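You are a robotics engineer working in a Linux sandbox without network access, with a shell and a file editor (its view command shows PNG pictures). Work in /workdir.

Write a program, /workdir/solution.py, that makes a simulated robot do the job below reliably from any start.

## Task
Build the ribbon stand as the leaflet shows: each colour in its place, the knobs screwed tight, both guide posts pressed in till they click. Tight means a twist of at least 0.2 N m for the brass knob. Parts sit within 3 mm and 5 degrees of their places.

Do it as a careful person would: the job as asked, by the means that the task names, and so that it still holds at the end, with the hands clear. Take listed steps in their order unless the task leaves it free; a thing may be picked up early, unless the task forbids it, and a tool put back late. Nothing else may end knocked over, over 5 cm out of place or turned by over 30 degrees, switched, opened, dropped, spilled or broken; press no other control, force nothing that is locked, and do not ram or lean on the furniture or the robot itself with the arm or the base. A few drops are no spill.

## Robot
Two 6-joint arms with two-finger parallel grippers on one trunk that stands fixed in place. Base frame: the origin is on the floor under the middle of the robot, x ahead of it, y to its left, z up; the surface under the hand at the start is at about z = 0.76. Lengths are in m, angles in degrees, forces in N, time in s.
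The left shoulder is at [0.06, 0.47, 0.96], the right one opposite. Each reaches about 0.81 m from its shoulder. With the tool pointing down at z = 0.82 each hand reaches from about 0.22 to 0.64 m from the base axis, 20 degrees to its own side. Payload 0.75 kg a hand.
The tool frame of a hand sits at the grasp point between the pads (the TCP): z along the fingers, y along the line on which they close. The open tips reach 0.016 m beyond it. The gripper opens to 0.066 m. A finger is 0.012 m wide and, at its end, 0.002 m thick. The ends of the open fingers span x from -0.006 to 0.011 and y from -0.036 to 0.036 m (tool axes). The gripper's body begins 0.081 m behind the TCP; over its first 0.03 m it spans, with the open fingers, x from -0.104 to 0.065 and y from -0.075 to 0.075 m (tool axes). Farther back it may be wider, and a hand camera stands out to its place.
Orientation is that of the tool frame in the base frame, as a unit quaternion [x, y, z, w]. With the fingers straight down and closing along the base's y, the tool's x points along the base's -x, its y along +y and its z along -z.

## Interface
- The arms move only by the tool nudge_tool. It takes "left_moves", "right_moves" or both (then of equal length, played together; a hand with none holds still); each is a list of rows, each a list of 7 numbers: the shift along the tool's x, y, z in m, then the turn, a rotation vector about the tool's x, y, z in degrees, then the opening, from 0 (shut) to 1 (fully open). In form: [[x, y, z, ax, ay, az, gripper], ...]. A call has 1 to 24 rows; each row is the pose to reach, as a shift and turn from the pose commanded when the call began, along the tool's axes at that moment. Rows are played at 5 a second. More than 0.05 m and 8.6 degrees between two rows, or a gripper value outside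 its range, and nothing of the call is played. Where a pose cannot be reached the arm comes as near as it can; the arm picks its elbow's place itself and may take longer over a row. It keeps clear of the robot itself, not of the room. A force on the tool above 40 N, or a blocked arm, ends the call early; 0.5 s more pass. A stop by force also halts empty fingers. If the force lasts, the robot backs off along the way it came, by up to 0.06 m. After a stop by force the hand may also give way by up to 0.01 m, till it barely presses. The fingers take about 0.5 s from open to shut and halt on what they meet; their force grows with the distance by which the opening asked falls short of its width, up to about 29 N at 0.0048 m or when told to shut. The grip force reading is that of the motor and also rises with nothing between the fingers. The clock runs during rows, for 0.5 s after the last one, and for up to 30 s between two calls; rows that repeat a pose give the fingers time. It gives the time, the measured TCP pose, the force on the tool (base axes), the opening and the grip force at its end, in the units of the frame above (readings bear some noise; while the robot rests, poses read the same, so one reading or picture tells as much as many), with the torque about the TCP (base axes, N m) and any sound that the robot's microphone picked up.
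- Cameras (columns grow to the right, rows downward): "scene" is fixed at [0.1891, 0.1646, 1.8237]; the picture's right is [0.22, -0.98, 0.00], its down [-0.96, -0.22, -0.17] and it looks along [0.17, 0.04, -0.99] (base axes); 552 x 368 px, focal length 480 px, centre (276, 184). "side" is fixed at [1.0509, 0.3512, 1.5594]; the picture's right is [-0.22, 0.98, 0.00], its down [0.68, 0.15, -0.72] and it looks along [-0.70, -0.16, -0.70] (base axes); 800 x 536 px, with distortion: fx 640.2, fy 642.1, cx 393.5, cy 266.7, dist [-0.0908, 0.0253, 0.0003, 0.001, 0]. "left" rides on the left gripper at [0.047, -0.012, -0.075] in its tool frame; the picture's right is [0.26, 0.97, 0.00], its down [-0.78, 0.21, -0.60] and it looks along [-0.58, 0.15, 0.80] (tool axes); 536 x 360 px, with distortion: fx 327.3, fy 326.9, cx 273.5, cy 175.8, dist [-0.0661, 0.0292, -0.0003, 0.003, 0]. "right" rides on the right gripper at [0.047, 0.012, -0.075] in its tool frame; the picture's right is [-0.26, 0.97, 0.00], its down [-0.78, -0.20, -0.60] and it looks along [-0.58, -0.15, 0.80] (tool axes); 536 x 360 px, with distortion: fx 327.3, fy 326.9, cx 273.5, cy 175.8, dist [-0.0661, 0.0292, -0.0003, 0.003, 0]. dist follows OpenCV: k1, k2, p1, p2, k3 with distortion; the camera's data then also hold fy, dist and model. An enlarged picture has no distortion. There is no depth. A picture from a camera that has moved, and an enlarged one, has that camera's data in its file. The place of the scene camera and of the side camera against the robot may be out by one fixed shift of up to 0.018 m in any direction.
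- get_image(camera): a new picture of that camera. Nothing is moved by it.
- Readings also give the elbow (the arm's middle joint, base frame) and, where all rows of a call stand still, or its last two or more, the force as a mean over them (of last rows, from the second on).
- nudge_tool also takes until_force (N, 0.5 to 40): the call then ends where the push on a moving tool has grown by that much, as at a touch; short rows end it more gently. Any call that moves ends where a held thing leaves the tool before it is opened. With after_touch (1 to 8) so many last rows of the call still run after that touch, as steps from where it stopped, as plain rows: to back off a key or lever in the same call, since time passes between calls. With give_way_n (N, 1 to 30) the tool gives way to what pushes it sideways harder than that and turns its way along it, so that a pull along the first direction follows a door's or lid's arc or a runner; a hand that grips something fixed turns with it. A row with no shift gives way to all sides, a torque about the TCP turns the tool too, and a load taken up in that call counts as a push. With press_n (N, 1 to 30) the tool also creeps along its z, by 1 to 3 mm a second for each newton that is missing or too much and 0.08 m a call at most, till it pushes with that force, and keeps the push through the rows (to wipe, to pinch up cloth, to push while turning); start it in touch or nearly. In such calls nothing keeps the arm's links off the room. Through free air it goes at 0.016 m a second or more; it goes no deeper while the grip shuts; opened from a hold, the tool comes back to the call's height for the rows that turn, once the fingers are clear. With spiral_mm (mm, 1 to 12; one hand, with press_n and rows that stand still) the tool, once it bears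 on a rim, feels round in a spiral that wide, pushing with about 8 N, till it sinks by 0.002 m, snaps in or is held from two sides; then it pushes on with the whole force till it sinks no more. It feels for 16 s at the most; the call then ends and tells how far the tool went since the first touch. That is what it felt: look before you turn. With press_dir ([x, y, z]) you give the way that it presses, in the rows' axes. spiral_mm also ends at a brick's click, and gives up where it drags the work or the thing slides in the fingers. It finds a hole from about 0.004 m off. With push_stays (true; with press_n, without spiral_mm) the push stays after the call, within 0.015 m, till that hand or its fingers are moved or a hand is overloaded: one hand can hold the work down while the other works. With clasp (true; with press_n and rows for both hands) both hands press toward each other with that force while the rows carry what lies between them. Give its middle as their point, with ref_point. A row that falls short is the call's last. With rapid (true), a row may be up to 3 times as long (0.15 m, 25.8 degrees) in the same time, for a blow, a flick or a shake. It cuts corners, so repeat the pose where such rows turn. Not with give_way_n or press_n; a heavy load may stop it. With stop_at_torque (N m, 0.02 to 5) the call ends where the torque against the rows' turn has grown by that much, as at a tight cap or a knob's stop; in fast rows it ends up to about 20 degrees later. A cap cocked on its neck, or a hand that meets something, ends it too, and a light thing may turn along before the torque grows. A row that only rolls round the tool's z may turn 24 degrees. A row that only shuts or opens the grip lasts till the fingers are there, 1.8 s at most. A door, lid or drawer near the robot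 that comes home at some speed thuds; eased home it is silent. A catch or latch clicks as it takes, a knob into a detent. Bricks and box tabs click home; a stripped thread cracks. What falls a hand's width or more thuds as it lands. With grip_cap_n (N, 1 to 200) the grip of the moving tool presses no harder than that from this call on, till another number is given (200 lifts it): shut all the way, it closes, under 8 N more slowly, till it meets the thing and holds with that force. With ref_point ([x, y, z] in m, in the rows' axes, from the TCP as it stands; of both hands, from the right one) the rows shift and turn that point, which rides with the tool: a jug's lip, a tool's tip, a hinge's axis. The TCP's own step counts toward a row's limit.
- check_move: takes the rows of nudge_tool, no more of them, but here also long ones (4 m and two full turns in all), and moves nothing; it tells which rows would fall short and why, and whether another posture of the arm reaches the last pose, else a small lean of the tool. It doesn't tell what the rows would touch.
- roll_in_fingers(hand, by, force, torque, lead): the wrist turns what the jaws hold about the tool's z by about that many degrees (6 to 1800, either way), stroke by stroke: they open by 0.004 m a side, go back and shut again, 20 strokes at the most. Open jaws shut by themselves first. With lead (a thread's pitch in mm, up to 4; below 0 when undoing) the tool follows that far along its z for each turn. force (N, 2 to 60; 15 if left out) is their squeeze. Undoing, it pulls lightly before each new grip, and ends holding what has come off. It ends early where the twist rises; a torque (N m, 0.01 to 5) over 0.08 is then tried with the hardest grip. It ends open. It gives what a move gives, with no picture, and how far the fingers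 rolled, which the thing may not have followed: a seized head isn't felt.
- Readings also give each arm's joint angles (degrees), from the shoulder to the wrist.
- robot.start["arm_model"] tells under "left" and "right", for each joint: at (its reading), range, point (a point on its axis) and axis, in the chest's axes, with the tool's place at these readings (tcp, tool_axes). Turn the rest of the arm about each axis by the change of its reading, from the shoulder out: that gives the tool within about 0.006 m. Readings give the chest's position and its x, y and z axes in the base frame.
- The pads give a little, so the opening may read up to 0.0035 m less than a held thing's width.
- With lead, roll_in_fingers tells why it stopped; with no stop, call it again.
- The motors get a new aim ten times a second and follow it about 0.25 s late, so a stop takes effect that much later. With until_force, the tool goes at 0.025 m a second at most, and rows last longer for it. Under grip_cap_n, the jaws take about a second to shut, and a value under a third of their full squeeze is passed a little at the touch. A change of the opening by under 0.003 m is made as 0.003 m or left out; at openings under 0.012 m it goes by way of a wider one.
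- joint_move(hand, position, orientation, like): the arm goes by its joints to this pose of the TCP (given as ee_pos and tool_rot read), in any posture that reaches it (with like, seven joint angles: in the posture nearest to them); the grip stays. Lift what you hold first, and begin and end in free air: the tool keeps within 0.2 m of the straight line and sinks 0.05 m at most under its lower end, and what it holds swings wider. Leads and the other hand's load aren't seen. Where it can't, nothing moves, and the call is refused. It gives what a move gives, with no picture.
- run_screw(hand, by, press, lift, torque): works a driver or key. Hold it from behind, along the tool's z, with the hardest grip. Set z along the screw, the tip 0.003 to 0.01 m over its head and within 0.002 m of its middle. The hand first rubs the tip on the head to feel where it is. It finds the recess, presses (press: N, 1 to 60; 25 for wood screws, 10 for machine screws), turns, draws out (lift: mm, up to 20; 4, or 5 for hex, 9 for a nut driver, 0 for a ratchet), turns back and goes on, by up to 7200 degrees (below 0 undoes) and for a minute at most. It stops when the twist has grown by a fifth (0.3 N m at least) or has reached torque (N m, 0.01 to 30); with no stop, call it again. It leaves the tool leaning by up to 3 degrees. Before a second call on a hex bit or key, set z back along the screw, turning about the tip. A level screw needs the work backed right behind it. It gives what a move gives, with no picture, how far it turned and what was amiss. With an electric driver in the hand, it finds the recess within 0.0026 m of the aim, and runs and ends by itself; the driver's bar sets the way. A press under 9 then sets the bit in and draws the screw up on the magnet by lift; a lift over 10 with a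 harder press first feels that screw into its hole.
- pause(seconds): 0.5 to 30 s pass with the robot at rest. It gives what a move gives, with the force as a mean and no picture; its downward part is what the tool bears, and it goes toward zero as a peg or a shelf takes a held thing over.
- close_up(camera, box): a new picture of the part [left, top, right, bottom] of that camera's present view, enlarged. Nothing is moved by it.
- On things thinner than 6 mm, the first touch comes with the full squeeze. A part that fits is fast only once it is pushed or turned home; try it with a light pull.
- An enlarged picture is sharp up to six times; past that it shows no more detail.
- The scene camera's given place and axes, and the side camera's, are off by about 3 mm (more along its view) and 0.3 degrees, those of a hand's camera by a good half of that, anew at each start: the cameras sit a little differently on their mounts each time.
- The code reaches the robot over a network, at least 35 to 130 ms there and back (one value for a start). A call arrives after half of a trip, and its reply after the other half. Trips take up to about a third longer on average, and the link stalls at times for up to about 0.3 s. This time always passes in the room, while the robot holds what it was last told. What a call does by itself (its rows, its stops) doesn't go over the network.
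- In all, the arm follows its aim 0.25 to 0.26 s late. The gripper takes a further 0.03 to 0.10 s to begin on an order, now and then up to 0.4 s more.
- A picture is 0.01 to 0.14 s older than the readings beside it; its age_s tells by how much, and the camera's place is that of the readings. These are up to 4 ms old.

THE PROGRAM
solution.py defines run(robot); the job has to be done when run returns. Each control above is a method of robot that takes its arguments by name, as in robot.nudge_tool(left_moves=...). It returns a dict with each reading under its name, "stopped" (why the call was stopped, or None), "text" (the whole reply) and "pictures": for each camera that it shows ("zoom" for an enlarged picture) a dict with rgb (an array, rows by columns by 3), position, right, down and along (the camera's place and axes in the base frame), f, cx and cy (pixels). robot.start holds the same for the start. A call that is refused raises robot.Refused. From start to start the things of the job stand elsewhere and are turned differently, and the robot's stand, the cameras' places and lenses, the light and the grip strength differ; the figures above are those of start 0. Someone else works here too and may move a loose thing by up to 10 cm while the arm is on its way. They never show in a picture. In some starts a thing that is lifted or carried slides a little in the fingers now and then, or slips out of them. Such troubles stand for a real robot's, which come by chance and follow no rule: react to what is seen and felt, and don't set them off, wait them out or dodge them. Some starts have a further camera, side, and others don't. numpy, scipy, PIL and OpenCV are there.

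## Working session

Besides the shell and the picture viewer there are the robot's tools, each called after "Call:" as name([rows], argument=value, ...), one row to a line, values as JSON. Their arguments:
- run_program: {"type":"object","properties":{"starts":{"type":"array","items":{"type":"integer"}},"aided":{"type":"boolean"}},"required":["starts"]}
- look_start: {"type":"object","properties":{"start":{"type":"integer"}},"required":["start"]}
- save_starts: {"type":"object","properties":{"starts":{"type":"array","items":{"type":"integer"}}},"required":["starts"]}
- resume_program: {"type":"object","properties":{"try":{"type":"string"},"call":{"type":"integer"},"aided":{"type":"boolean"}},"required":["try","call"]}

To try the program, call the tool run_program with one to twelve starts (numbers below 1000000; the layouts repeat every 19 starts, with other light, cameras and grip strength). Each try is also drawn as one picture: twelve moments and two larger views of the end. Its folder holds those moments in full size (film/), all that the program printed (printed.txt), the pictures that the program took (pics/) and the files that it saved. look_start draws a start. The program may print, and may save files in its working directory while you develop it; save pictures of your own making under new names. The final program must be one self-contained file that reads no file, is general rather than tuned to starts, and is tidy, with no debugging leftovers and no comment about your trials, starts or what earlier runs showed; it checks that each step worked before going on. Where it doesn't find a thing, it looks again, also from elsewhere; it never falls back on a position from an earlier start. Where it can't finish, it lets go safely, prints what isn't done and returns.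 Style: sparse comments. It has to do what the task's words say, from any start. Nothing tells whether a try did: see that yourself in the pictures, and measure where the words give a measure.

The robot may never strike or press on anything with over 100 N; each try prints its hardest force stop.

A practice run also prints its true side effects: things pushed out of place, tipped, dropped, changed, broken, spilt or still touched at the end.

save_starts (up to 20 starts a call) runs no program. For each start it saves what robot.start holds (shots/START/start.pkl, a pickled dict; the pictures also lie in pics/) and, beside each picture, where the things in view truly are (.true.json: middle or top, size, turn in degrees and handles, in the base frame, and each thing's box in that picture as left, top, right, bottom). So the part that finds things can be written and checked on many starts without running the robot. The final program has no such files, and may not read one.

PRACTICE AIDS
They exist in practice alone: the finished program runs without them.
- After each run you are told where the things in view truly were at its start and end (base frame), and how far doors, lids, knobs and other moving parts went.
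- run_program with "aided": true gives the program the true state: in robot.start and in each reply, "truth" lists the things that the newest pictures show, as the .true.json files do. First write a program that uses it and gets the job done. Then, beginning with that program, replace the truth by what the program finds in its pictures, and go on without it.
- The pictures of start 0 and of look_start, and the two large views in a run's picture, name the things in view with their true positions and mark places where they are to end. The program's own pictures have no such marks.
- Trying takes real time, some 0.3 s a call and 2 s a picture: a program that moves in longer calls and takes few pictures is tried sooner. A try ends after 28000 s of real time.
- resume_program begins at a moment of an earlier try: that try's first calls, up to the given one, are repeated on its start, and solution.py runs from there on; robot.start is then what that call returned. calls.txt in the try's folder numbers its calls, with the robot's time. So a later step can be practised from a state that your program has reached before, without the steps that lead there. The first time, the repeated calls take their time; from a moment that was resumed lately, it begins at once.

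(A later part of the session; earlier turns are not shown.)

```bash
cd /workdir && cat src/f_job.py
```

```text
# ---------------------------------------------------------------- the job

# Poses (x, y, z, yaw, lean, way of the lean) from which each hand's camera sees the table for the calibration.
VIEWS = {
    "right": [(0.30, -0.25, 0.96, 40, 0, 0), (0.44, -0.22, 0.94, 120, 0, 0), (0.38, -0.10, 0.93, 80, 0, 0),
              (0.47, -0.06, 0.94, 170, 18, 45), (0.32, -0.02, 0.95, 0, 0, 0), (0.42, 0.04, 0.94, -80, 18, 55),
              (0.45, -0.08, 0.95, -110, 0, 0), (0.36, -0.16, 0.97, 60, 20, 0), (0.30, -0.05, 0.94, -30, 15, 120)],
    "left": [(0.36, 0.70, 0.95, -90, 0, 0), (0.44, 0.62, 0.94, -130, 15, 20), (0.30, 0.55, 0.97, 10, 0, 0),
             (0.40, 0.42, 0.94, 95, 0, 0), (0.46, 0.40, 0.95, -80, 20, -90), (0.34, 0.30, 0.99, 20, 0, 0),
             (0.47, 0.30, 0.94, 130, 0, 0), (0.40, 0.20, 0.94, -100, 0, 0), (0.30, 0.16, 0.95, -20, 10, -50),
             (0.42, 0.06, 0.94, 70, 0, 0), (0.44, -0.02, 0.95, -140, 22, -50), (0.33, 0.02, 0.93, -50, 0, 0),
             (0.36, 0.50, 0.95, 60, 20, 120)]}
STUD_TOP, SPINDLE_TOP, BASE_TOP = 0.0973, 0.0806, 0.022
TIPS, PADS = np.array([0.003, 0, 0.016]), np.array([0, 0, 0.009])


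def seats(names, spots, height):
    return [Thing(name, KINDS[name][0], pose(None, np.array([x, y, height]) / 1000)) for name, (x, y) in zip(names, spots)]


# The leaflet's steps, as places in the base's frame.
STEPS = (seats(["spacer ring"] * 3, SPINDLES, 22)
         + seats(["red reel", "yellow reel", "green reel"], SPINDLES, 33)
         + seats(["white reel", "purple reel", "blue reel"], SPINDLES, 62)
         + seats(["top bar"], SPINDLES[1:], 80.6)
         + seats(["knob"] * 3, SPINDLES, 90.6)
         + seats(["guide post"] * 2, HOLES, 11))


class Job:
    def __init__(self, robot):
        self.robot = robot
        self.left, self.right = self.arms = Arm(robot, "left"), Arm(robot, "right")
        self.overhead = Overhead(robot)
        self.world = World(TABLE)
        self.reference = self.finder = self.base_seen_from = None
        self.held, self.holds, self.parked = dict.fromkeys(self.arms), {}, set()
        self.as_found, self.last_seen, self.failed = [], [], []

    # ------------------------------------------------------------ moving

    def lifted(self, arm, q):
        """The posture with the shoulder raised till the hand and its load pass over the stand."""
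        points = hand_points(0.04)[::7]
        if self.held[arm]:
            points = np.vstack([points, apply(self.held[arm].T, self.held[arm].shape.points)])
        for _ in range(60):
            if apply(arm.forward(q), points)[:, 2].min() > self.world.table + 0.135:
                break
            q = q + [0, -0.75, 0, 0, 0.75, 0]
        return q

    def travel(self, arm, T, alone=True):
        goal = arm.solve(T)
        if goal is None:
            raise Trouble("a pose is out of reach")
        if alone:
            self.park(self.left if arm is self.right else self.right)
        self.parked.discard(arm)
        over = [self.lifted(arm, q) for q in np.linspace(arm.q, goal, int(np.abs(goal - arm.q).max() / 8) + 2)]
        path = [*np.linspace(arm.q, over[0], 4)[1:], *over, *np.linspace(over[-1], goal, 4)[1:]]
        arm.follow([q for q, before in zip(path, [arm.q] + path) if np.abs(q - before).max() > 0.01] or [goal])

    def park(self, arm):
        if arm not in self.parked:
            self.travel(arm, pose(hand_rotation(arm.side * 90), [0.05, arm.side * 0.78, 1.12]), alone=False)
            self.parked.add(arm)

    # ------------------------------------------------------------ seeing

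    def tour(self, spin=0, every=1):
        """Pictures of the table from both hands."""
        for arm in (self.right, self.left):
            for *place, yaw, lean, towards in VIEWS[arm.name][::every]:
                T = pose(hand_rotation(yaw + spin, lean, towards), place)
                if arm.solve(T) is not None:
                    self.travel(arm, T)
                    yield arm.look()

    def prepare(self):
        self.park(self.right)
        self.park(self.left)
        pictures = [self.overhead.survey()]
        for spin in (0, 40, -40):
            pictures += self.tour(spin)
            try:
                self.world.table = calibrate(self.arms, self.overhead, pictures)
            except Trouble as trouble:
                print("Taking more pictures, as", trouble)
            else:
                self.reference = pictures[0]
                return self.survey(self.reference)
        raise Trouble("the cameras could not be calibrated")

    def missing(self, name):
        return (sum(seat.name == name for seat in STEPS if seat not in self.world.placed)
                - sum(thing.name == name for thing in self.world.loose))

    def survey(self, picture=None):
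        """Finds the fixtures and the base with the overhead camera, and forgets the parts that may have moved."""
        self.park(self.right)
        self.park(self.left)
        world, finder = self.world, Finder(picture or self.overhead.survey(), self.reference, self.world.table)
        keep("survey", finder.picture)  #dev
        world.fixed[1:] = [finder.leaflet()]
        self.finder = finder = finder.without(world.fixed[1:])
        still = [thing for thing in world.loose if thing in self.as_found and finder.unchanged(thing)]
        self.last_seen += [thing for thing in world.loose if thing not in still]
        world.loose, world.boards, self.base_seen_from = still, [], None
        for name in ("long board", "short board"):
            world.boards += [thing for _, thing in finder.find(name, world.boards, 1)[:1]]
        if not (world.base and self.refit(world.base, finder.picture, [3, 3, 1, 0.1, 0.1, 1.5], 0.5)):
            found = finder.find("base", world.boards, 1)
            if not found:
                raise Trouble("the base is not found")
            log("  found base", "%.2f" % found[0][0], 1000 * found[0][1].middle)  #dev
            before, world.base = world.base, found[0][1]
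            if world.placed and world.base.T[:3, 0] @ before.T[:3, 0] < 0:
                world.base.T = world.base.T @ pose(turn(UP, 180))

    def candidates(self, finder, name, fallen, changes_only=False):
        """What may be loose parts of a kind in a picture; one that may have fallen is also sought on the stand."""
        world = self.world
        known = [part for part in world.built if not fallen or KINDS[part.name][1] == KINDS[name][1]] + world.loose
        found = finder.without(known, changes_only).find(
            name, world.boards + world.built + world.loose, self.missing(name), fallen)
        log("  found", name, [("%.2f" % merit, np.round(1000 * thing.middle).tolist(), "%.2f" % thing.axis[2]) for merit, thing in found[:5]])  #dev
        return [(merit, thing) for merit, thing in found if merit > 0.12][:self.missing(name) + 2]

    def views(self, point):
        """Two pictures of a place from near by, from different sides."""
        options, pictures = [], []
        for arm, yaw, height in itertools.product(self.arms, range(0, 360, 30), (0.09, 0.13, 0.17)):
            T = pose(hand_rotation(yaw), point + height * (UP - 0.65 * heading(yaw)))
            q = arm.solve(T) if arm.stretch(T) < 0.98 else None
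            if q is not None and self.world.room(T, Arm.FULL) > 0.012:
                sight = np.linspace(point, (T @ arm.camera)[:3, 3], 60)[6:]
                if clearance(sight, self.world.things()).min() > 0.003:
                    options.append((20 * height + abs(q[5]) / 180 + (arm is self.right), arm, T))
        for _, arm, T in sorted(options, key=cheapest):
            if all(angle((T @ arm.camera)[:3, 3] - point, picture.eye - point) > 35 for picture in pictures):
                arm.opening = Arm.FULL
                self.travel(arm, T)
                pictures.append(arm.look())
                if len(pictures) == 2:
                    return pictures

    def examine(self, guess, fallen):
        """The parts that two pictures from near by agree on at about a place, the likeliest first."""
        pictures, guesses, found = self.views(guess.middle), [guess], []
        if not pictures:
            return []
        area = np.repeat(guess.middle[:2], 2) + np.array([-1, 1, -1, 1]) * (guess.shape.radius + 0.035)
        finder = Finder(pictures[0], self.reference, self.world.table, area)
        guesses += [thing for _, thing in self.candidates(finder, guess.name, fallen)] if fallen is not None else []
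        others, spin = self.world.things(), 12 if guess.shape is KNOB else 3
        for thing in guesses:
            supports = []
            for picture, spread in zip(pictures * 2, ([4, 4, 3, 5, 5, spin], [2, 2, 2, 3, 3, 3], [0.7] * 6)):
                thing.T, support = fit(thing, [picture], others, spread)
                supports.append(np.nan_to_num(support))
            found.append((np.mean(supports[1:]) * min(1, 0.7 + 2 * finder.cover(thing)), thing))
            note("examined %s %.2f %s %s" % (thing.name, found[-1][0], np.round(supports, 2), np.round(1000 * thing.middle)), pictures[0], thing, thing.T, finder.cover(thing), others)  #dev
        return [thing for merit, thing in sorted(found, key=cheapest, reverse=True) if merit > 0.43]

    def locate(self, name, found, fallen):
        """Adds missing parts to the loose ones, taking a close look at all but the plainest candidates."""
        world = self.world
        for merit, thing in found:
            if self.missing(name) and world.is_loose(thing):
                options = [thing] if merit > 0.5 and not fallen else self.examine(thing, fallen)
                world.loose += [option for option in options if world.is_loose(option)][:1]

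    def take_stock(self, needed):
        """Looks for the missing parts in the latest survey, and for the needed one all over the table."""
        finder, self.finder = self.finder, None
        names = sorted(dict.fromkeys(seat.name for seat in STEPS), key=lambda name: name == needed)
        if finder and not self.as_found:
            for name in dict.fromkeys(seat.name for seat in STEPS):
                self.locate(name, self.candidates(finder, name, False), False)
            self.as_found = list(self.world.loose)
        elif finder:
            for name in names:
                self.locate(name, [(0, thing) for thing in self.last_seen[::-1] if thing.name == name], True)
                for changes_only in (True, False):
                    if self.missing(name):
                        self.locate(name, self.candidates(finder, name, True, changes_only), True)
        self.last_seen = []
        if finder and not self.world.parts(needed):
            for picture in self.tour(60 * len(self.failed)):
                area = np.repeat(picture.eye[:2], 2) + np.array([-1, 1, -1, 1]) * 0.25
                found = self.candidates(Finder(picture, self.reference, self.world.table, area), needed, True)
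                self.locate(needed, [(merit, thing) for merit, thing in found[:1] if merit > 0.28], True)
                if self.world.parts(needed):
                    break
        if not self.world.parts(needed):
            raise Trouble("no %s is found" % needed)

    def in_hand(self, arm):
        return [self.held[arm].at(arm.T @ self.held[arm].T)] if self.held[arm] else []

    def refit(self, thing, picture, spread, least):
        """Moves a thing to where a picture shows it; False if it isn't there, None if its place is hidden."""
        others = self.world.things(thing) + self.in_hand(self.left) + self.in_hand(self.right)
        T, support = fit(thing, [picture], others, spread)
        note("fit " + thing.name, picture, thing, T, support, others)  #dev
        if support >= least:
            thing.T = T
        return None if np.isnan(support) else bool(support >= least)

    def see_base(self, picture, rough=False):
        spreads = [[1.2, 1.2, 0.8, 0.3, 0.3, 0.5], [4, 4, 3, 0.7, 0.7, 1.5]]
        if all(self.refit(self.world.base, picture, spread, 0.4) is False for spread in spreads[rough:]):
            raise Trouble("the base is not where it was")

    def holding(self, arm):
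        return bool(self.held[arm]) and -0.009 < arm.width - WIDTHS[self.held[arm].shape] < 0.004

    def see_held(self, arm, picture, spread=(1.5, 0.3, 1.5, 0.7, 1.5, 1)):
        """Measures how a thing sits in the fingers, where it may have slid."""
        held, = self.in_hand(arm)
        if not self.holding(arm):
            raise Trouble("the %s is not in the fingers" % held.name)
        spin = [0, 0, 0, 0, 0, 10 * (held.shape is KNOB)]
        T, support = fit(held, [picture], [], np.add(spread, spin), arm.T[:3, :3])
        slid, better = fit(held, [picture], [], np.add([4, 1, 4, 2, 12, 2], spin), arm.T[:3, :3])
        if better > np.nan_to_num(support) + 0.06:
            log("    slid", support, better)  #dev
            T, support = slid, better
        note("held " + held.name, picture, held, T, support, [], arm)  #dev
        if not support > 0.4:
            raise Trouble("the %s is not seen in the fingers" % held.name)
        self.held[arm].T = inverse(arm.T) @ T

    def seated(self, seat, found):
        """The first of these parts that is at a seat, in the base's frame, or None."""
        for part in found:
            part = part.at(inverse(self.world.base.T) @ part.T)
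            miss = part.middle - seat.middle
            log("  seat", 1000 * miss, round(angle(part.axis, UP), 1))  #dev
            if np.linalg.norm(miss[:2]) < 0.003 and miss[2] > -0.005:
                return part

    def examine_seat(self, seat):
        return self.seated(seat, self.examine(seat.at(self.world.base.T @ seat.T), None))

    def see_seat(self, seat):
        """The part that the hand has just left at a seat, or None."""
        world, picture = self.world, self.left.look()
        world.placed.append(seat)
        try:
            self.see_base(picture, seat.shape is KNOB)
        finally:
            world.placed.pop()
        self.base_seen_from = self.left.T
        part = seat.at(world.base.T @ seat.T)
        seen = self.refit(part, picture, [0.8, 0.8, 2.5, 2, 2, {KNOB: 15, BAR: 0.5}.get(seat.shape, 1)], 0.45)
        return self.seated(seat, [part] if seen else [])

    # ------------------------------------------------------------ picking up and setting down

    def view_pose(self, arm, tool):
        for rise in (0.06, 0.045, 0.03, 0.015, 0):
            T = raised(backed(tool, 0.07 - rise), rise) @ pose(None, [0.02, 0, 0])
            if arm.stretch(T) < 0.99:
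                break
        return T

    def sight(self, arm, thing, tool):
        """Measures a thing and its neighbours from near by; False if it lies otherwise than planned for."""
        world, planned = self.world, thing.at(thing.T)
        arm.opening = Arm.FULL
        self.travel(arm, self.view_pose(arm, tool))
        picture = arm.look()
        if not self.refit(thing, picture, [4, 4, 2.5, 5, 5, 12 if thing.shape is KNOB else 3], 0.42):
< truncated lines 278-431 >
...eft.solve(left)
                if p is not None:
                    room = tree.query(apply(left, np.vstack([body, body + [0.025, 0, -0.04]])))[0].min()
                    cost = (0.03 / room) ** 4 + sum((joints[5] / 165) ** 8 + (joints[3] / 60) ** 2 + (45 / joints[2]) ** 4
                                                    for joints in (p, q))
                    best = min(best, (cost, T, right, left), key=cheapest)
        return best

    def hand_over(self):
        """Passes the post that the right hand has by its shaft to the left one, cap first."""
        left, right = self.arms
        _, T, offer, take = self.meeting(self.holds[right])
        self.travel(right, self.tool_over(right, T, offer))
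        self.see_held(right, right.look())
        post, = self.in_hand(right)
        left.opening = 0.04
        self.travel(left, take @ pose(None, [0.025, 0, -0.04]), alone=False)
        cap, tips = holds(POST)[0], np.array([0, 0, 0.012])
        for distance, spread in ((0.021, [3, 3, 3, 1.5, 1.5, 1.5]), (0.012, [1.5, 1.5, 1.5, 1, 1, 1])):
            picture = left.look()
            right.read(left.reply)
            picture.other_hands = [(right.T, right.width)]
            T, support = fit(post, [picture], [], spread)
            note("offered post", picture, post, T, support, [])  #dev
            if not support > 0.4 or not self.holding(right):
                raise Trouble("the guide post is not seen in the right hand")
            post.T = T
            take = min((cap.tool(T, spin) for spin in range(360)), key=lambda option: gap(option, take)[1])
            left.opening = 0.032
            left.go(backed(take, distance), 0.01)
        left.land(take, tips, tolerance=0.0008)
        left.grip(0)
        log("  gripped", left.width, 1000 * apply(inverse(take), left.T[:3, 3]))  #dev
        if left.width < 0.0125:
            raise Trouble("the left hand missed the guide post's cap")
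        self.held[left], self.holds[left] = post.at(inverse(left.T) @ post.T), cap
        right.grip(0.034)
        self.held[right] = None
        right.back_off(0.07)
        self.park(right)
        self.see_held(left, left.look(), (2, 1, 2, 2, 4, 1))

    def inspect_base(self, seat, put):
        """Measures the base with the empty hand, from much the posture that a part goes on in."""
        seen = self.base_seen_from
        tool = self.view_pose(self.left, raised(put, max(SPINDLE_TOP - 0.03 - seat.T[2, 3], -0.02)
                                                if seat.shape is not POST else -0.04))
        if seen is None or gap(seen, tool)[1] > 12 or gap(seen, tool)[0] > 0.13:
            self.left.opening = Arm.FULL
            self.travel(self.left, tool)
            self.see_base(self.left.look(), rough=True)
            self.base_seen_from = self.left.T

    def fetch(self, seat):
        """Gets the part for a seat into the left hand; returns the tool's pose for seating it."""
        world, left, right = self.world, self.left, self.right
        self.take_stock(seat.name)
        for _ in range(6):
            thing = min(world.parts(seat.name), key=lambda thing: (
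                thing.middle[2] < world.table + BASE_TOP or clearance(thing.middle[None], [world.base], 0.04)[0] > 0.03,
                np.linalg.norm(thing.middle - left.shoulder)))
            thing.T = facing(thing, unit(left.shoulder - thing.middle) + UP)
            cost, hold, take, put = self.direct(thing, seat) or (np.inf, None, None, None)
            log("  plan", hold and hold.pitch, round(cost, 1))  #dev
            if not hold or (cost > 4 and any(way[0] + 3 < cost for way in self.takes(right, thing, holds(seat.shape)))):
                if seat.shape is POST:
                    by_shaft = [hold for hold in holds(POST) if abs(hold.pitch) >= 90]
                    ways = [way for way in self.takes(right, thing, by_shaft) if way[0] < 8]
                    if ways:
                        put = self.seat_pose(seat)
                        self.inspect_base(seat, put)
                        log("  handover", ways[0][1].pitch, round(ways[0][0], 1))  #dev
                        if self.pick(right, thing, *ways[0][1:]):
                            self.hand_over()
                            return put
                        continue
                    taker, goals = right, [(LYING, [hold for hold in by_shaft if hold.cost == 0])]
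                else:
                    slanted = [hold for hold in holds(seat.shape) if abs(hold.pitch) == 45]
                    taker, goals = left, [(UPRIGHT, holds(seat.shape)[:1]), (LYING, slanted)]
                if self.relay(thing, taker, goals):
                    continue
            if not hold:
                break
            self.inspect_base(seat, put)
            if self.pick(left, thing, hold, take):
                return put
        raise Trouble("there is no way to take the %s" % seat.name)

    # ------------------------------------------------------------ building

    def enter(self, seat, put, mouth, depth, needed):
        """Lines the held part up and lowers it past a mouth's height; tries again where it lands on the rim."""
        arm, world = self.left, self.world
        clear = BASE_TOP + 0.018 if seat.shape is POST else STUD_TOP + 0.011
        for attempt in range(4):
            if attempt:
                arm.rise(clear - mouth)
            else:
                self.travel(arm, self.over_seat(seat, put, clear))
            picture = arm.look()
            self.see_held(arm, picture)
            self.see_base(picture)
            aside = 0.0012 * heading(120 * attempt) * (attempt > 0)
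            above = arm.land(shifted(self.over_seat(seat, put, mouth), aside), self.held[arm].T[:3, 3], depth,
                             twist=0.2 if seat.shape is BAR else 2)
            log("  entered %.1f" % (1000 * above), 1000 * apply(inverse(world.base.T @ seat.T), self.in_hand(arm)[0].T[:3, 3]))  #dev
            if above < -needed:
                return
        raise Trouble("the %s does not go in" % seat.name)

    def over_seat(self, seat, put, height):
        return self.tool_over(self.left, self.world.base.T @ raised(seat.T, height - seat.T[2, 3]), put)

    def thread(self, seat, put):
        """Lowers the held ring, reel or bar over its spindle onto its seat."""
        arm, level = self.left, seat.T[2, 3]
        mouth = STUD_TOP if seat.shape is BAR else SPINDLE_TOP
        self.enter(seat, put, mouth, 0.006, 0.003)
        foot = self.held[arm].T[:3, 3]
        for height in np.linspace(mouth - 0.006, level + 0.004, int((mouth - level) / 0.025) + 2)[1:]:
            miss = arm.carry(foot, apply(self.over_seat(seat, put, height), foot))
            log("    lowered", 1000 * miss)  #dev
            if miss[2] > 0.008:
                break
        arm.sink(foot, apply(self.over_seat(seat, put, level), foot)[2])
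        self.release(arm, max(STUD_TOP + 0.01 - level, 0.035))

    def regrip(self, seat):
        """Shuts the fingers on the knob that sits on its stud."""
        arm = self.left
        place = apply(self.world.base.T @ seat.T, UP * 0.0135)
        if abs(apply(arm.T, PADS)[2] - place[2]) > 0.0035:
            arm.land(shifted(arm.T, place - apply(arm.T, PADS)), PADS, tolerance=0.002)
        shift = (place - apply(arm.T, PADS)) * [1, 1, 0]
        log("    regrip", 1000 * (place - apply(arm.T, PADS)))  #dev
        arm.settle(shifted(arm.T, shift), PADS, 0.001)
        arm.grip(0)
        if abs(arm.width - WIDTHS[KNOB]) > 0.005:
            raise Trouble("the knob is not on its stud")

    def stroke(self):
        """Turns the knob as far as the wrist goes, leaning on it so that the base stays; returns the most twist met."""
        arm, most = self.left, 0
        arm.push(PADS, 8)
        while arm.rolled < 160:
            if arm.roll(min(165 - arm.rolled, 140), 6, stop_at_torque=0.12):
                arm.push(PADS, 12)
                for _ in range(min(8, int((170 - arm.rolled) / 2))):
                    arm.roll(2)
                    most = max(most, arm.twist)
                    log("    tighten j6 %.1f lag %.2f twist %.2f w %.1f" % (arm.rolled, (arm.reading - arm.command)[5], arm.twist, 1000 * arm.width), arm.force)  #dev
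                    if most > 0.42:
                        break
                break
        log("    stroke twist %.2f w %.1f" % (arm.twist, 1000 * arm.width), arm.force)  #dev
        return most

    def screw(self, seat, put):
        """Turns the knob on its stud down tight, stroke by stroke."""
        arm = self.left
        if not self.held[arm]:
            arm.opening = 0.04
            self.travel(arm, raised(put, 0.03))
            self.regrip(seat)
        self.held[arm] = None
        arm.relax()
        enough = 0.38
        for _ in range(16):
            twist = self.stroke()
            arm.grip(0.04)
            if twist > enough:
                arm.rise(0.03)
                arm.synchronise()
                self.travel(arm, raised(put, 0.035))
                return
            enough = max(enough - 0.04 * (twist > 0), 0.3)
            arm.roll(-165 - arm.rolled)
            self.regrip(seat)
        raise Trouble("the knob does not come tight")

    def press(self, post, put):
        """Presses on the cap of the post that stands in its hole, with the shut fingertips."""
        arm = self.left
        top = apply(self.world.base.T @ post.T, UP * POST.high[2])
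        if gap(arm.T, raised(put, 0.03))[0] > 0.015:
            self.travel(arm, raised(put, 0.03))
        arm.grip(0.003)
        arm.land(shifted(arm.T, top - apply(arm.T, TIPS)), TIPS, 0.002, tolerance=0.001)
        arm.push(TIPS, 34)
        arm.relax()
        arm.opening = opening_for(POST)
        arm.rise(0.02)

    def step(self, seat, again):
        """Brings one part into its seat, going on from what an earlier attempt has left there."""
        arm, part = self.left, None
        log("STEP", seat.name, again)  #dev
        snapshot(self, "step", seat, again)  #dev
        if again:
            put = self.seat_pose(seat)
            self.inspect_base(seat, put)
            part = self.examine_seat(seat)
        if part is None:
            put = self.fetch(seat)
            snapshot(self, "fetched", seat, put)  #dev
        if seat.shape is KNOB:
            if part is None:
                self.enter(seat, put, STUD_TOP, 0.005, 0.0003)
            self.screw(seat, put)
            part = self.see_seat(seat)
        elif seat.shape is POST:
            if part is None:
                self.enter(seat, put, BASE_TOP, 0.0105, 0.005)
                self.release(arm, 0.03)
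                part = self.see_seat(seat)
            arm.sounds = ""
            if part:
                self.press(part, put)
                part = self.see_seat(seat)
            if part and not arm.clicked and part.T[2, 3] > seat.T[2, 3] + 0.0007:
                raise Trouble("the guide post has not clicked in")
        elif part is None:
            self.thread(seat, put)
            part = self.see_seat(seat)
        if part is None or abs(part.middle[2] - seat.middle[2]) > 0.0035 or angle(part.axis, UP) > 5:
            raise Trouble("the %s is not in its place" % seat.name)
        self.world.placed.append(seat)
        self.failed = []

    def let_go(self):
        """Sets down what the hands hold and takes them clear."""
        for arm in self.arms:
            arm.wait()
            if not self.holding(arm):
                self.held[arm] = None
                if arm not in self.parked:
                    arm.grip(arm.width + 0.012)
                    arm.back_off(0.03)
        for arm in sorted(self.arms, key=self.holding):
            if arm not in self.parked:
                foot = (self.in_hand(arm)[0].T if self.held[arm] else arm.T @ pose(None, TIPS))[2, 3]
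                arm.rise(max(self.world.table + STUD_TOP + 0.015 - foot, 0.01))
            if self.held[arm]:
                self.put_away(arm)
            self.park(arm)

    def draw_near(self):
        """Slides the base a little towards the left arm, where that would have to work stretched out."""
        arm, base, world = self.left, self.world.base, self.world
        tools = [raised(holds(seat.shape)[0].tool(base.T @ seat.T, 0), 0.015) for seat in STEPS[-5:]]
        outline = apply(base.T, BASE.lines[0][BASE.lines[0][:, 2] < 0.001] + UP * 0.004)

        def cost(shift):
            way = outline + np.linspace(0, 1, 6)[1:, None, None] * shift
            if shift.any() and (clearance(way, world.things(base)) < np.minimum(
                    clearance(outline, world.things(base)) - 0.0005, 0.008)).any():
                return np.inf
            return max(0.945, *(arm.stretch(shifted(tool, shift)) for tool in tools)) + 0.012 * shift.any() + 0.1 * np.linalg.norm(shift)

        shift = min((length * heading(way) for length in (0, 0.015, 0.025, 0.035) for way in range(0, 360, 15)), key=cost)
        if not shift.any():
            return
        log("  draw near", 1000 * shift, cost(shift), cost(0 * shift))  #dev
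        spindle = apply(base.T, np.array([*SPINDLES[1], 62]) / 1000)
        tool = min((pose(hand_rotation(bearing(shift) + side), spindle) for side in (-90, 90)),
                   key=lambda tool: abs(wrap(bearing(-tool[:3, 0]) - bearing(spindle - arm.shoulder))))
        arm.opening = 0.04
        self.travel(arm, raised(tool, 0.06))
        arm.go(tool, 0.01)
        arm.grip(0.022)
        arm.go(shifted(tool, shift + 0.003 * unit(shift)), 0.003)
        arm.grip(0.04)
        arm.rise(0.06)
        base.T = shifted(base.T, shift)
        self.survey()

    def build(self):
        self.prepare()
        for seat in STEPS:
            for attempt in range(8):
                try:
                    if attempt:
                        self.let_go()
                        self.survey()
                    if not self.as_found:
                        self.take_stock(seat.name)
                        self.draw_near()
                    self.step(seat, attempt > 0)
                    break
                except (Trouble, self.robot.Refused) as trouble:
                    print("Trying again, as", trouble)
                    log("TROUBLE", trouble)  #dev
            else:
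                raise Trouble("the %s could not be fitted" % seat.name)


def run(robot):
    robot = Counted(robot)  #dev
    job = Job(robot)
    try:
        job.build()
        print("The ribbon stand is built.")
    except (Trouble, robot.Refused) as trouble:
        print("Stopped, as %s. Not done: %s." % (trouble, ", ".join(
            seat.name for seat in STEPS if seat not in job.world.placed)))
    except Exception:  #dev
        log(traceback.format_exc()); print("CRASH")  #dev
    try:
        job.let_go()
    except (Trouble, robot.Refused) as trouble:
        print("The hands are not clear, as", trouble)
    finish()  #dev
```

```bash
cd /workdir && sed -n 272,435p src/f_job.py
```

```text
        """Measures a thing and its neighbours from near by; False if it lies otherwise than planned for."""
        world, planned = self.world, thing.at(thing.T)
        arm.opening = Arm.FULL
        self.travel(arm, self.view_pose(arm, tool))
        picture = arm.look()
        if not self.refit(thing, picture, [4, 4, 2.5, 5, 5, 12 if thing.shape is KNOB else 3], 0.42):
            world.loose.remove(thing)
            raise Trouble("the %s is not where it was seen" % thing.name)
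        for other in world.loose:
            if other is not thing and np.linalg.norm(other.middle - thing.middle) < 0.07 + other.shape.radius:
                self.refit(other, picture, [3, 3, 2, 3, 3, 3], 0.6)
        return np.linalg.norm(thing.middle - planned.middle) < 0.015 and angle(thing.axis, planned.axis) < 15

    def pick(self, arm, thing, hold, tool):
        def aim():
            T = levelled(thing)
            spins = np.arange(0, 360, 180 if thing.shape is BAR else 1)
            return min((hold.tool(T, spin) for spin in spins), key=lambda option: gap(option, tool)[1])

        self.failed.append((thing.middle, tool))
        if not self.sight(arm, thing, tool):
            self.failed.pop()
            return False
        arm.go(backed(aim(), 0.028))
        if not self.refit(thing, arm.look(), [1.5, 1.5, 1.5, 2, 2, 5 if thing.shape is KNOB else 2], 0.4):
            raise Trouble("the %s is not where it was seen" % thing.name)
        tool, tips = aim(), np.array([0, 0, 0.012])
        arm.opening = opening_for(thing.shape)
        arm.go(backed(tool, 0.02))
        arm.settle(backed(tool, (apply(tool, tips) - apply(arm.T, tips))[2] / tool[2, 2]), tips, 0.0015)
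        if arm.land(tool, tips, tolerance=0.0009) > 0.005:
            raise Trouble("the fingers do not get down round the %s" % thing.name)
        arm.grip(0)
        log("  gripped", arm.width, arm.reply[arm.name + "_grip_force"], 1000 * apply(inverse(tool), arm.T[:3, 3]))  #dev
        self.world.loose.remove(thing)
        self.held[arm], self.holds[arm] = thing.at(inverse(arm.T) @ thing.T), hold
        self.held[arm].T[1, 3] -= self.held[arm].middle[1]
        arm.go(raised(arm.T, 0.02), 0.007)
        self.see_held(arm, arm.look(), (2, 1, 2, 1, 1.5, 2))
        self.failed.pop()
        return True

    def tool_over(self, arm, T, like):
        """The tool's pose that puts the held thing at T, turned about its axis much as in another pose."""
        back = inverse(self.held[arm].T)
        spins = np.arange(0, 360, 180 if self.held[arm].shape is BAR else 1)
        return min((T @ pose(turn(UP, spin)) @ back for spin in spins), key=lambda option: gap(option, like)[1])

    def release(self, arm, rise):
        thing, = self.in_hand(arm)
        arm.grip(opening_for(thing.shape))
        self.held[arm] = None
        arm.rise(rise)
        return thing

    def set_down(self, arm, T, tool):
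        self.travel(arm, raised(self.tool_over(arm, T, tool), 0.02))
        self.see_held(arm, arm.look())
        arm.land(self.tool_over(arm, T, tool), self.held[arm].middle, 0.001, tolerance=0.003, twist=5)
        thing = self.release(arm, 0.02)
        thing.T = facing(thing, T[:3, 2])
        self.world.loose.append(thing)
        self.refit(thing, arm.look(), [2, 2, 2, 3, 3, 5], 0.5)

    def put_away(self, arm):
        """Sets the held thing down at a free spot."""
        thing, world = self.held[arm], self.world
        turns = [turn(UP, yaw) @ turn([0, 1, 0], tilt) for tilt in (0, 90, 45) for yaw in range(0, 360, 45)]
        spots = sorted(world.free_spots(thing), key=lambda spot: -spot[1])[:12]
        for R, (spot, _) in itertools.product(turns, spots):
            there = thing.at(resting(thing.shape, R, spot))
            for cost, _, tool in world.options(arm, there, self.holds[arm])[:1]:
                if cost < 6:
                    self.travel(arm, raised(self.tool_over(arm, there.T, tool), 0.01))
                    arm.sink(thing.middle, there.middle[2])
                    return world.loose.append(self.release(arm, 0.03))
        raise Trouble("no place to set the %s down" % thing.name)

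    # ------------------------------------------------------------ planning

    def takes(self, arm, thing, wanted):
        """The ways for an arm to take a thing, as cost, hold and tool's pose; those that failed count as worse."""
        found = []
        for hold in wanted:
            options = [(hold.cost + cost + 3 * sum(
                np.linalg.norm(place - thing.middle) < 0.02 and gap(tool, tried)[1] < 20 for place, tried in self.failed),
                hold, tool) for cost, _, tool in self.world.options(arm, thing, hold)]
            found += sorted(options, key=cheapest)[:1]
        return sorted(found, key=cheapest)

    def seat_options(self, seat, hold):
        world = self.world
        part = seat.at(world.base.T @ seat.T)
        rise = STUD_TOP + 0.007 - seat.T[2, 3] if seat.shape is not POST else 0.025
        options = world.options(self.left, part, hold, [rise])
        along = world.base.T[:3, 0]
        return sorted(((cost + 2 * (tool[:3, 1] @ along) ** 2
                        + (0.3 * gap(tool, self.base_seen_from)[1] / 90 if self.base_seen_from is not None else 0), tool)
                       for cost, _, tool in options), key=cheapest)

    def seat_pose(self, seat):
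        """A pose of the tool at a seat, for when no hold is chosen yet."""
        for hold in sorted(holds(seat.shape), key=lambda hold: hold.cost):
            for _, tool in self.seat_options(seat, hold)[:1]:
                return tool
        raise Trouble("the place of the %s is out of reach" % seat.name)

    def direct(self, thing, seat):
        """The best way for the left hand to take a thing straight to its seat: cost, hold, both poses; or None."""
        best = (20,)
        for hold in sorted(holds(thing.shape), key=lambda hold: hold.cost):
            if hold.cost < best[0] and (hold.pitch == 0 or thing.shape not in (KNOB, POST)):
                for cost, _, take in self.takes(self.left, thing, [hold]):
                    if cost < best[0]:
                        for extra, put in self.seat_options(seat, hold)[:1]:
                            best = min(best, (cost + extra, cost, hold, take, put), key=cheapest)
        return best[1:]

    def relay(self, thing, taker, goals):
        """Moves a thing to where a hand takes it well. A goal is a tilt for it and the holds wanted then."""
        world, best = self.world, (np.inf,)
        giver = self.left if taker is self.right else self.right
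        takes = sorted(((cost, arm, hold, tool) for arm in self.arms
                        for cost, hold, tool in self.takes(arm, thing, holds(thing.shape))), key=cheapest)
        spots = sorted(world.free_spots(thing), key=lambda spot: max(
            np.linalg.norm((spot[0] - taker.shoulder)[:2]), 0.53) + 0.5 * max(
            np.linalg.norm((spot[0] - giver.shoulder)[:2]), 0.55) - spot[1])
        for R, wanted in goals:
            turns = [turn(UP, yaw) @ R for yaw in range(0, 360, 45 if R is LYING or thing.shape is BAR else 360)]
            for cost, arm, hold, tool in takes[:8]:
                for (rank, (spot, _)), turned in itertools.product(enumerate(spots[:8]), turns):
                    if cost + 0.1 * rank < best[0] - 0.3:
                        there = thing.at(resting(thing.shape, turned, spot))
                        for extra, _, put in world.options(arm, there, hold, but=[thing])[:1]:
                            again = min([next_hold.cost + option[0] for next_hold in wanted for option
                                         in world.options(taker, there, next_hold, but=[thing])], default=np.inf)
                            if cost + 0.1 * rank + extra + again < best[0]:
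                                best = (cost + 0.1 * rank + extra + again, arm, hold, tool, there.T, put)
            if len(best) > 1:
                _, arm, hold, tool, T, put = best
                log("  relay", arm.name, hold.pitch, round(best[0], 1), T[:3, 3] * 1000, T[:3, 2])  #dev
                if self.pick(arm, thing, hold, tool):
                    self.set_down(arm, T, put)
                return True
        return False

    def meeting(self, hold):
        """Where the hands meet with a post that the right one has in this hold: the post's pose and both tools'."""
        best, cap = (np.inf,), holds(POST)[0]
        points = hand_points(0.03)
        body = points[points[:, 2] < -0.04]
        for y, tilt, towards, spin in itertools.product((0, -0.06), (38, 52), (75, 100, 125), range(0, 360, 15)):
            T = pose(turn(heading(towards + 90), tilt), [0.34, y, 0.9])
            right = hold.tool(T, spin)
            q = self.right.solve(right) if angle(right[:3, 2], -UP) < 72 else None
            if q is None or q[4] < 15 or self.right.solve(backed(right, 0.05), q) is None:
                continue
            tree = cKDTree(apply(right, points))
            for left in (cap.tool(T, spin) for spin in range(0, 360, 30)):
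                p = self.left.solve(left)
                if p is not None:
                    room = tree.query(apply(left, np.vstack([body, body + [0.025, 0, -0.04]])))[0].min()
                    cost = (0.03 / room) ** 4 + sum((joints[5] / 165) ** 8 + (joints[3] / 60) ** 2 + (45 / joints[2]) ** 4
                                                    for joints in (p, q))
```

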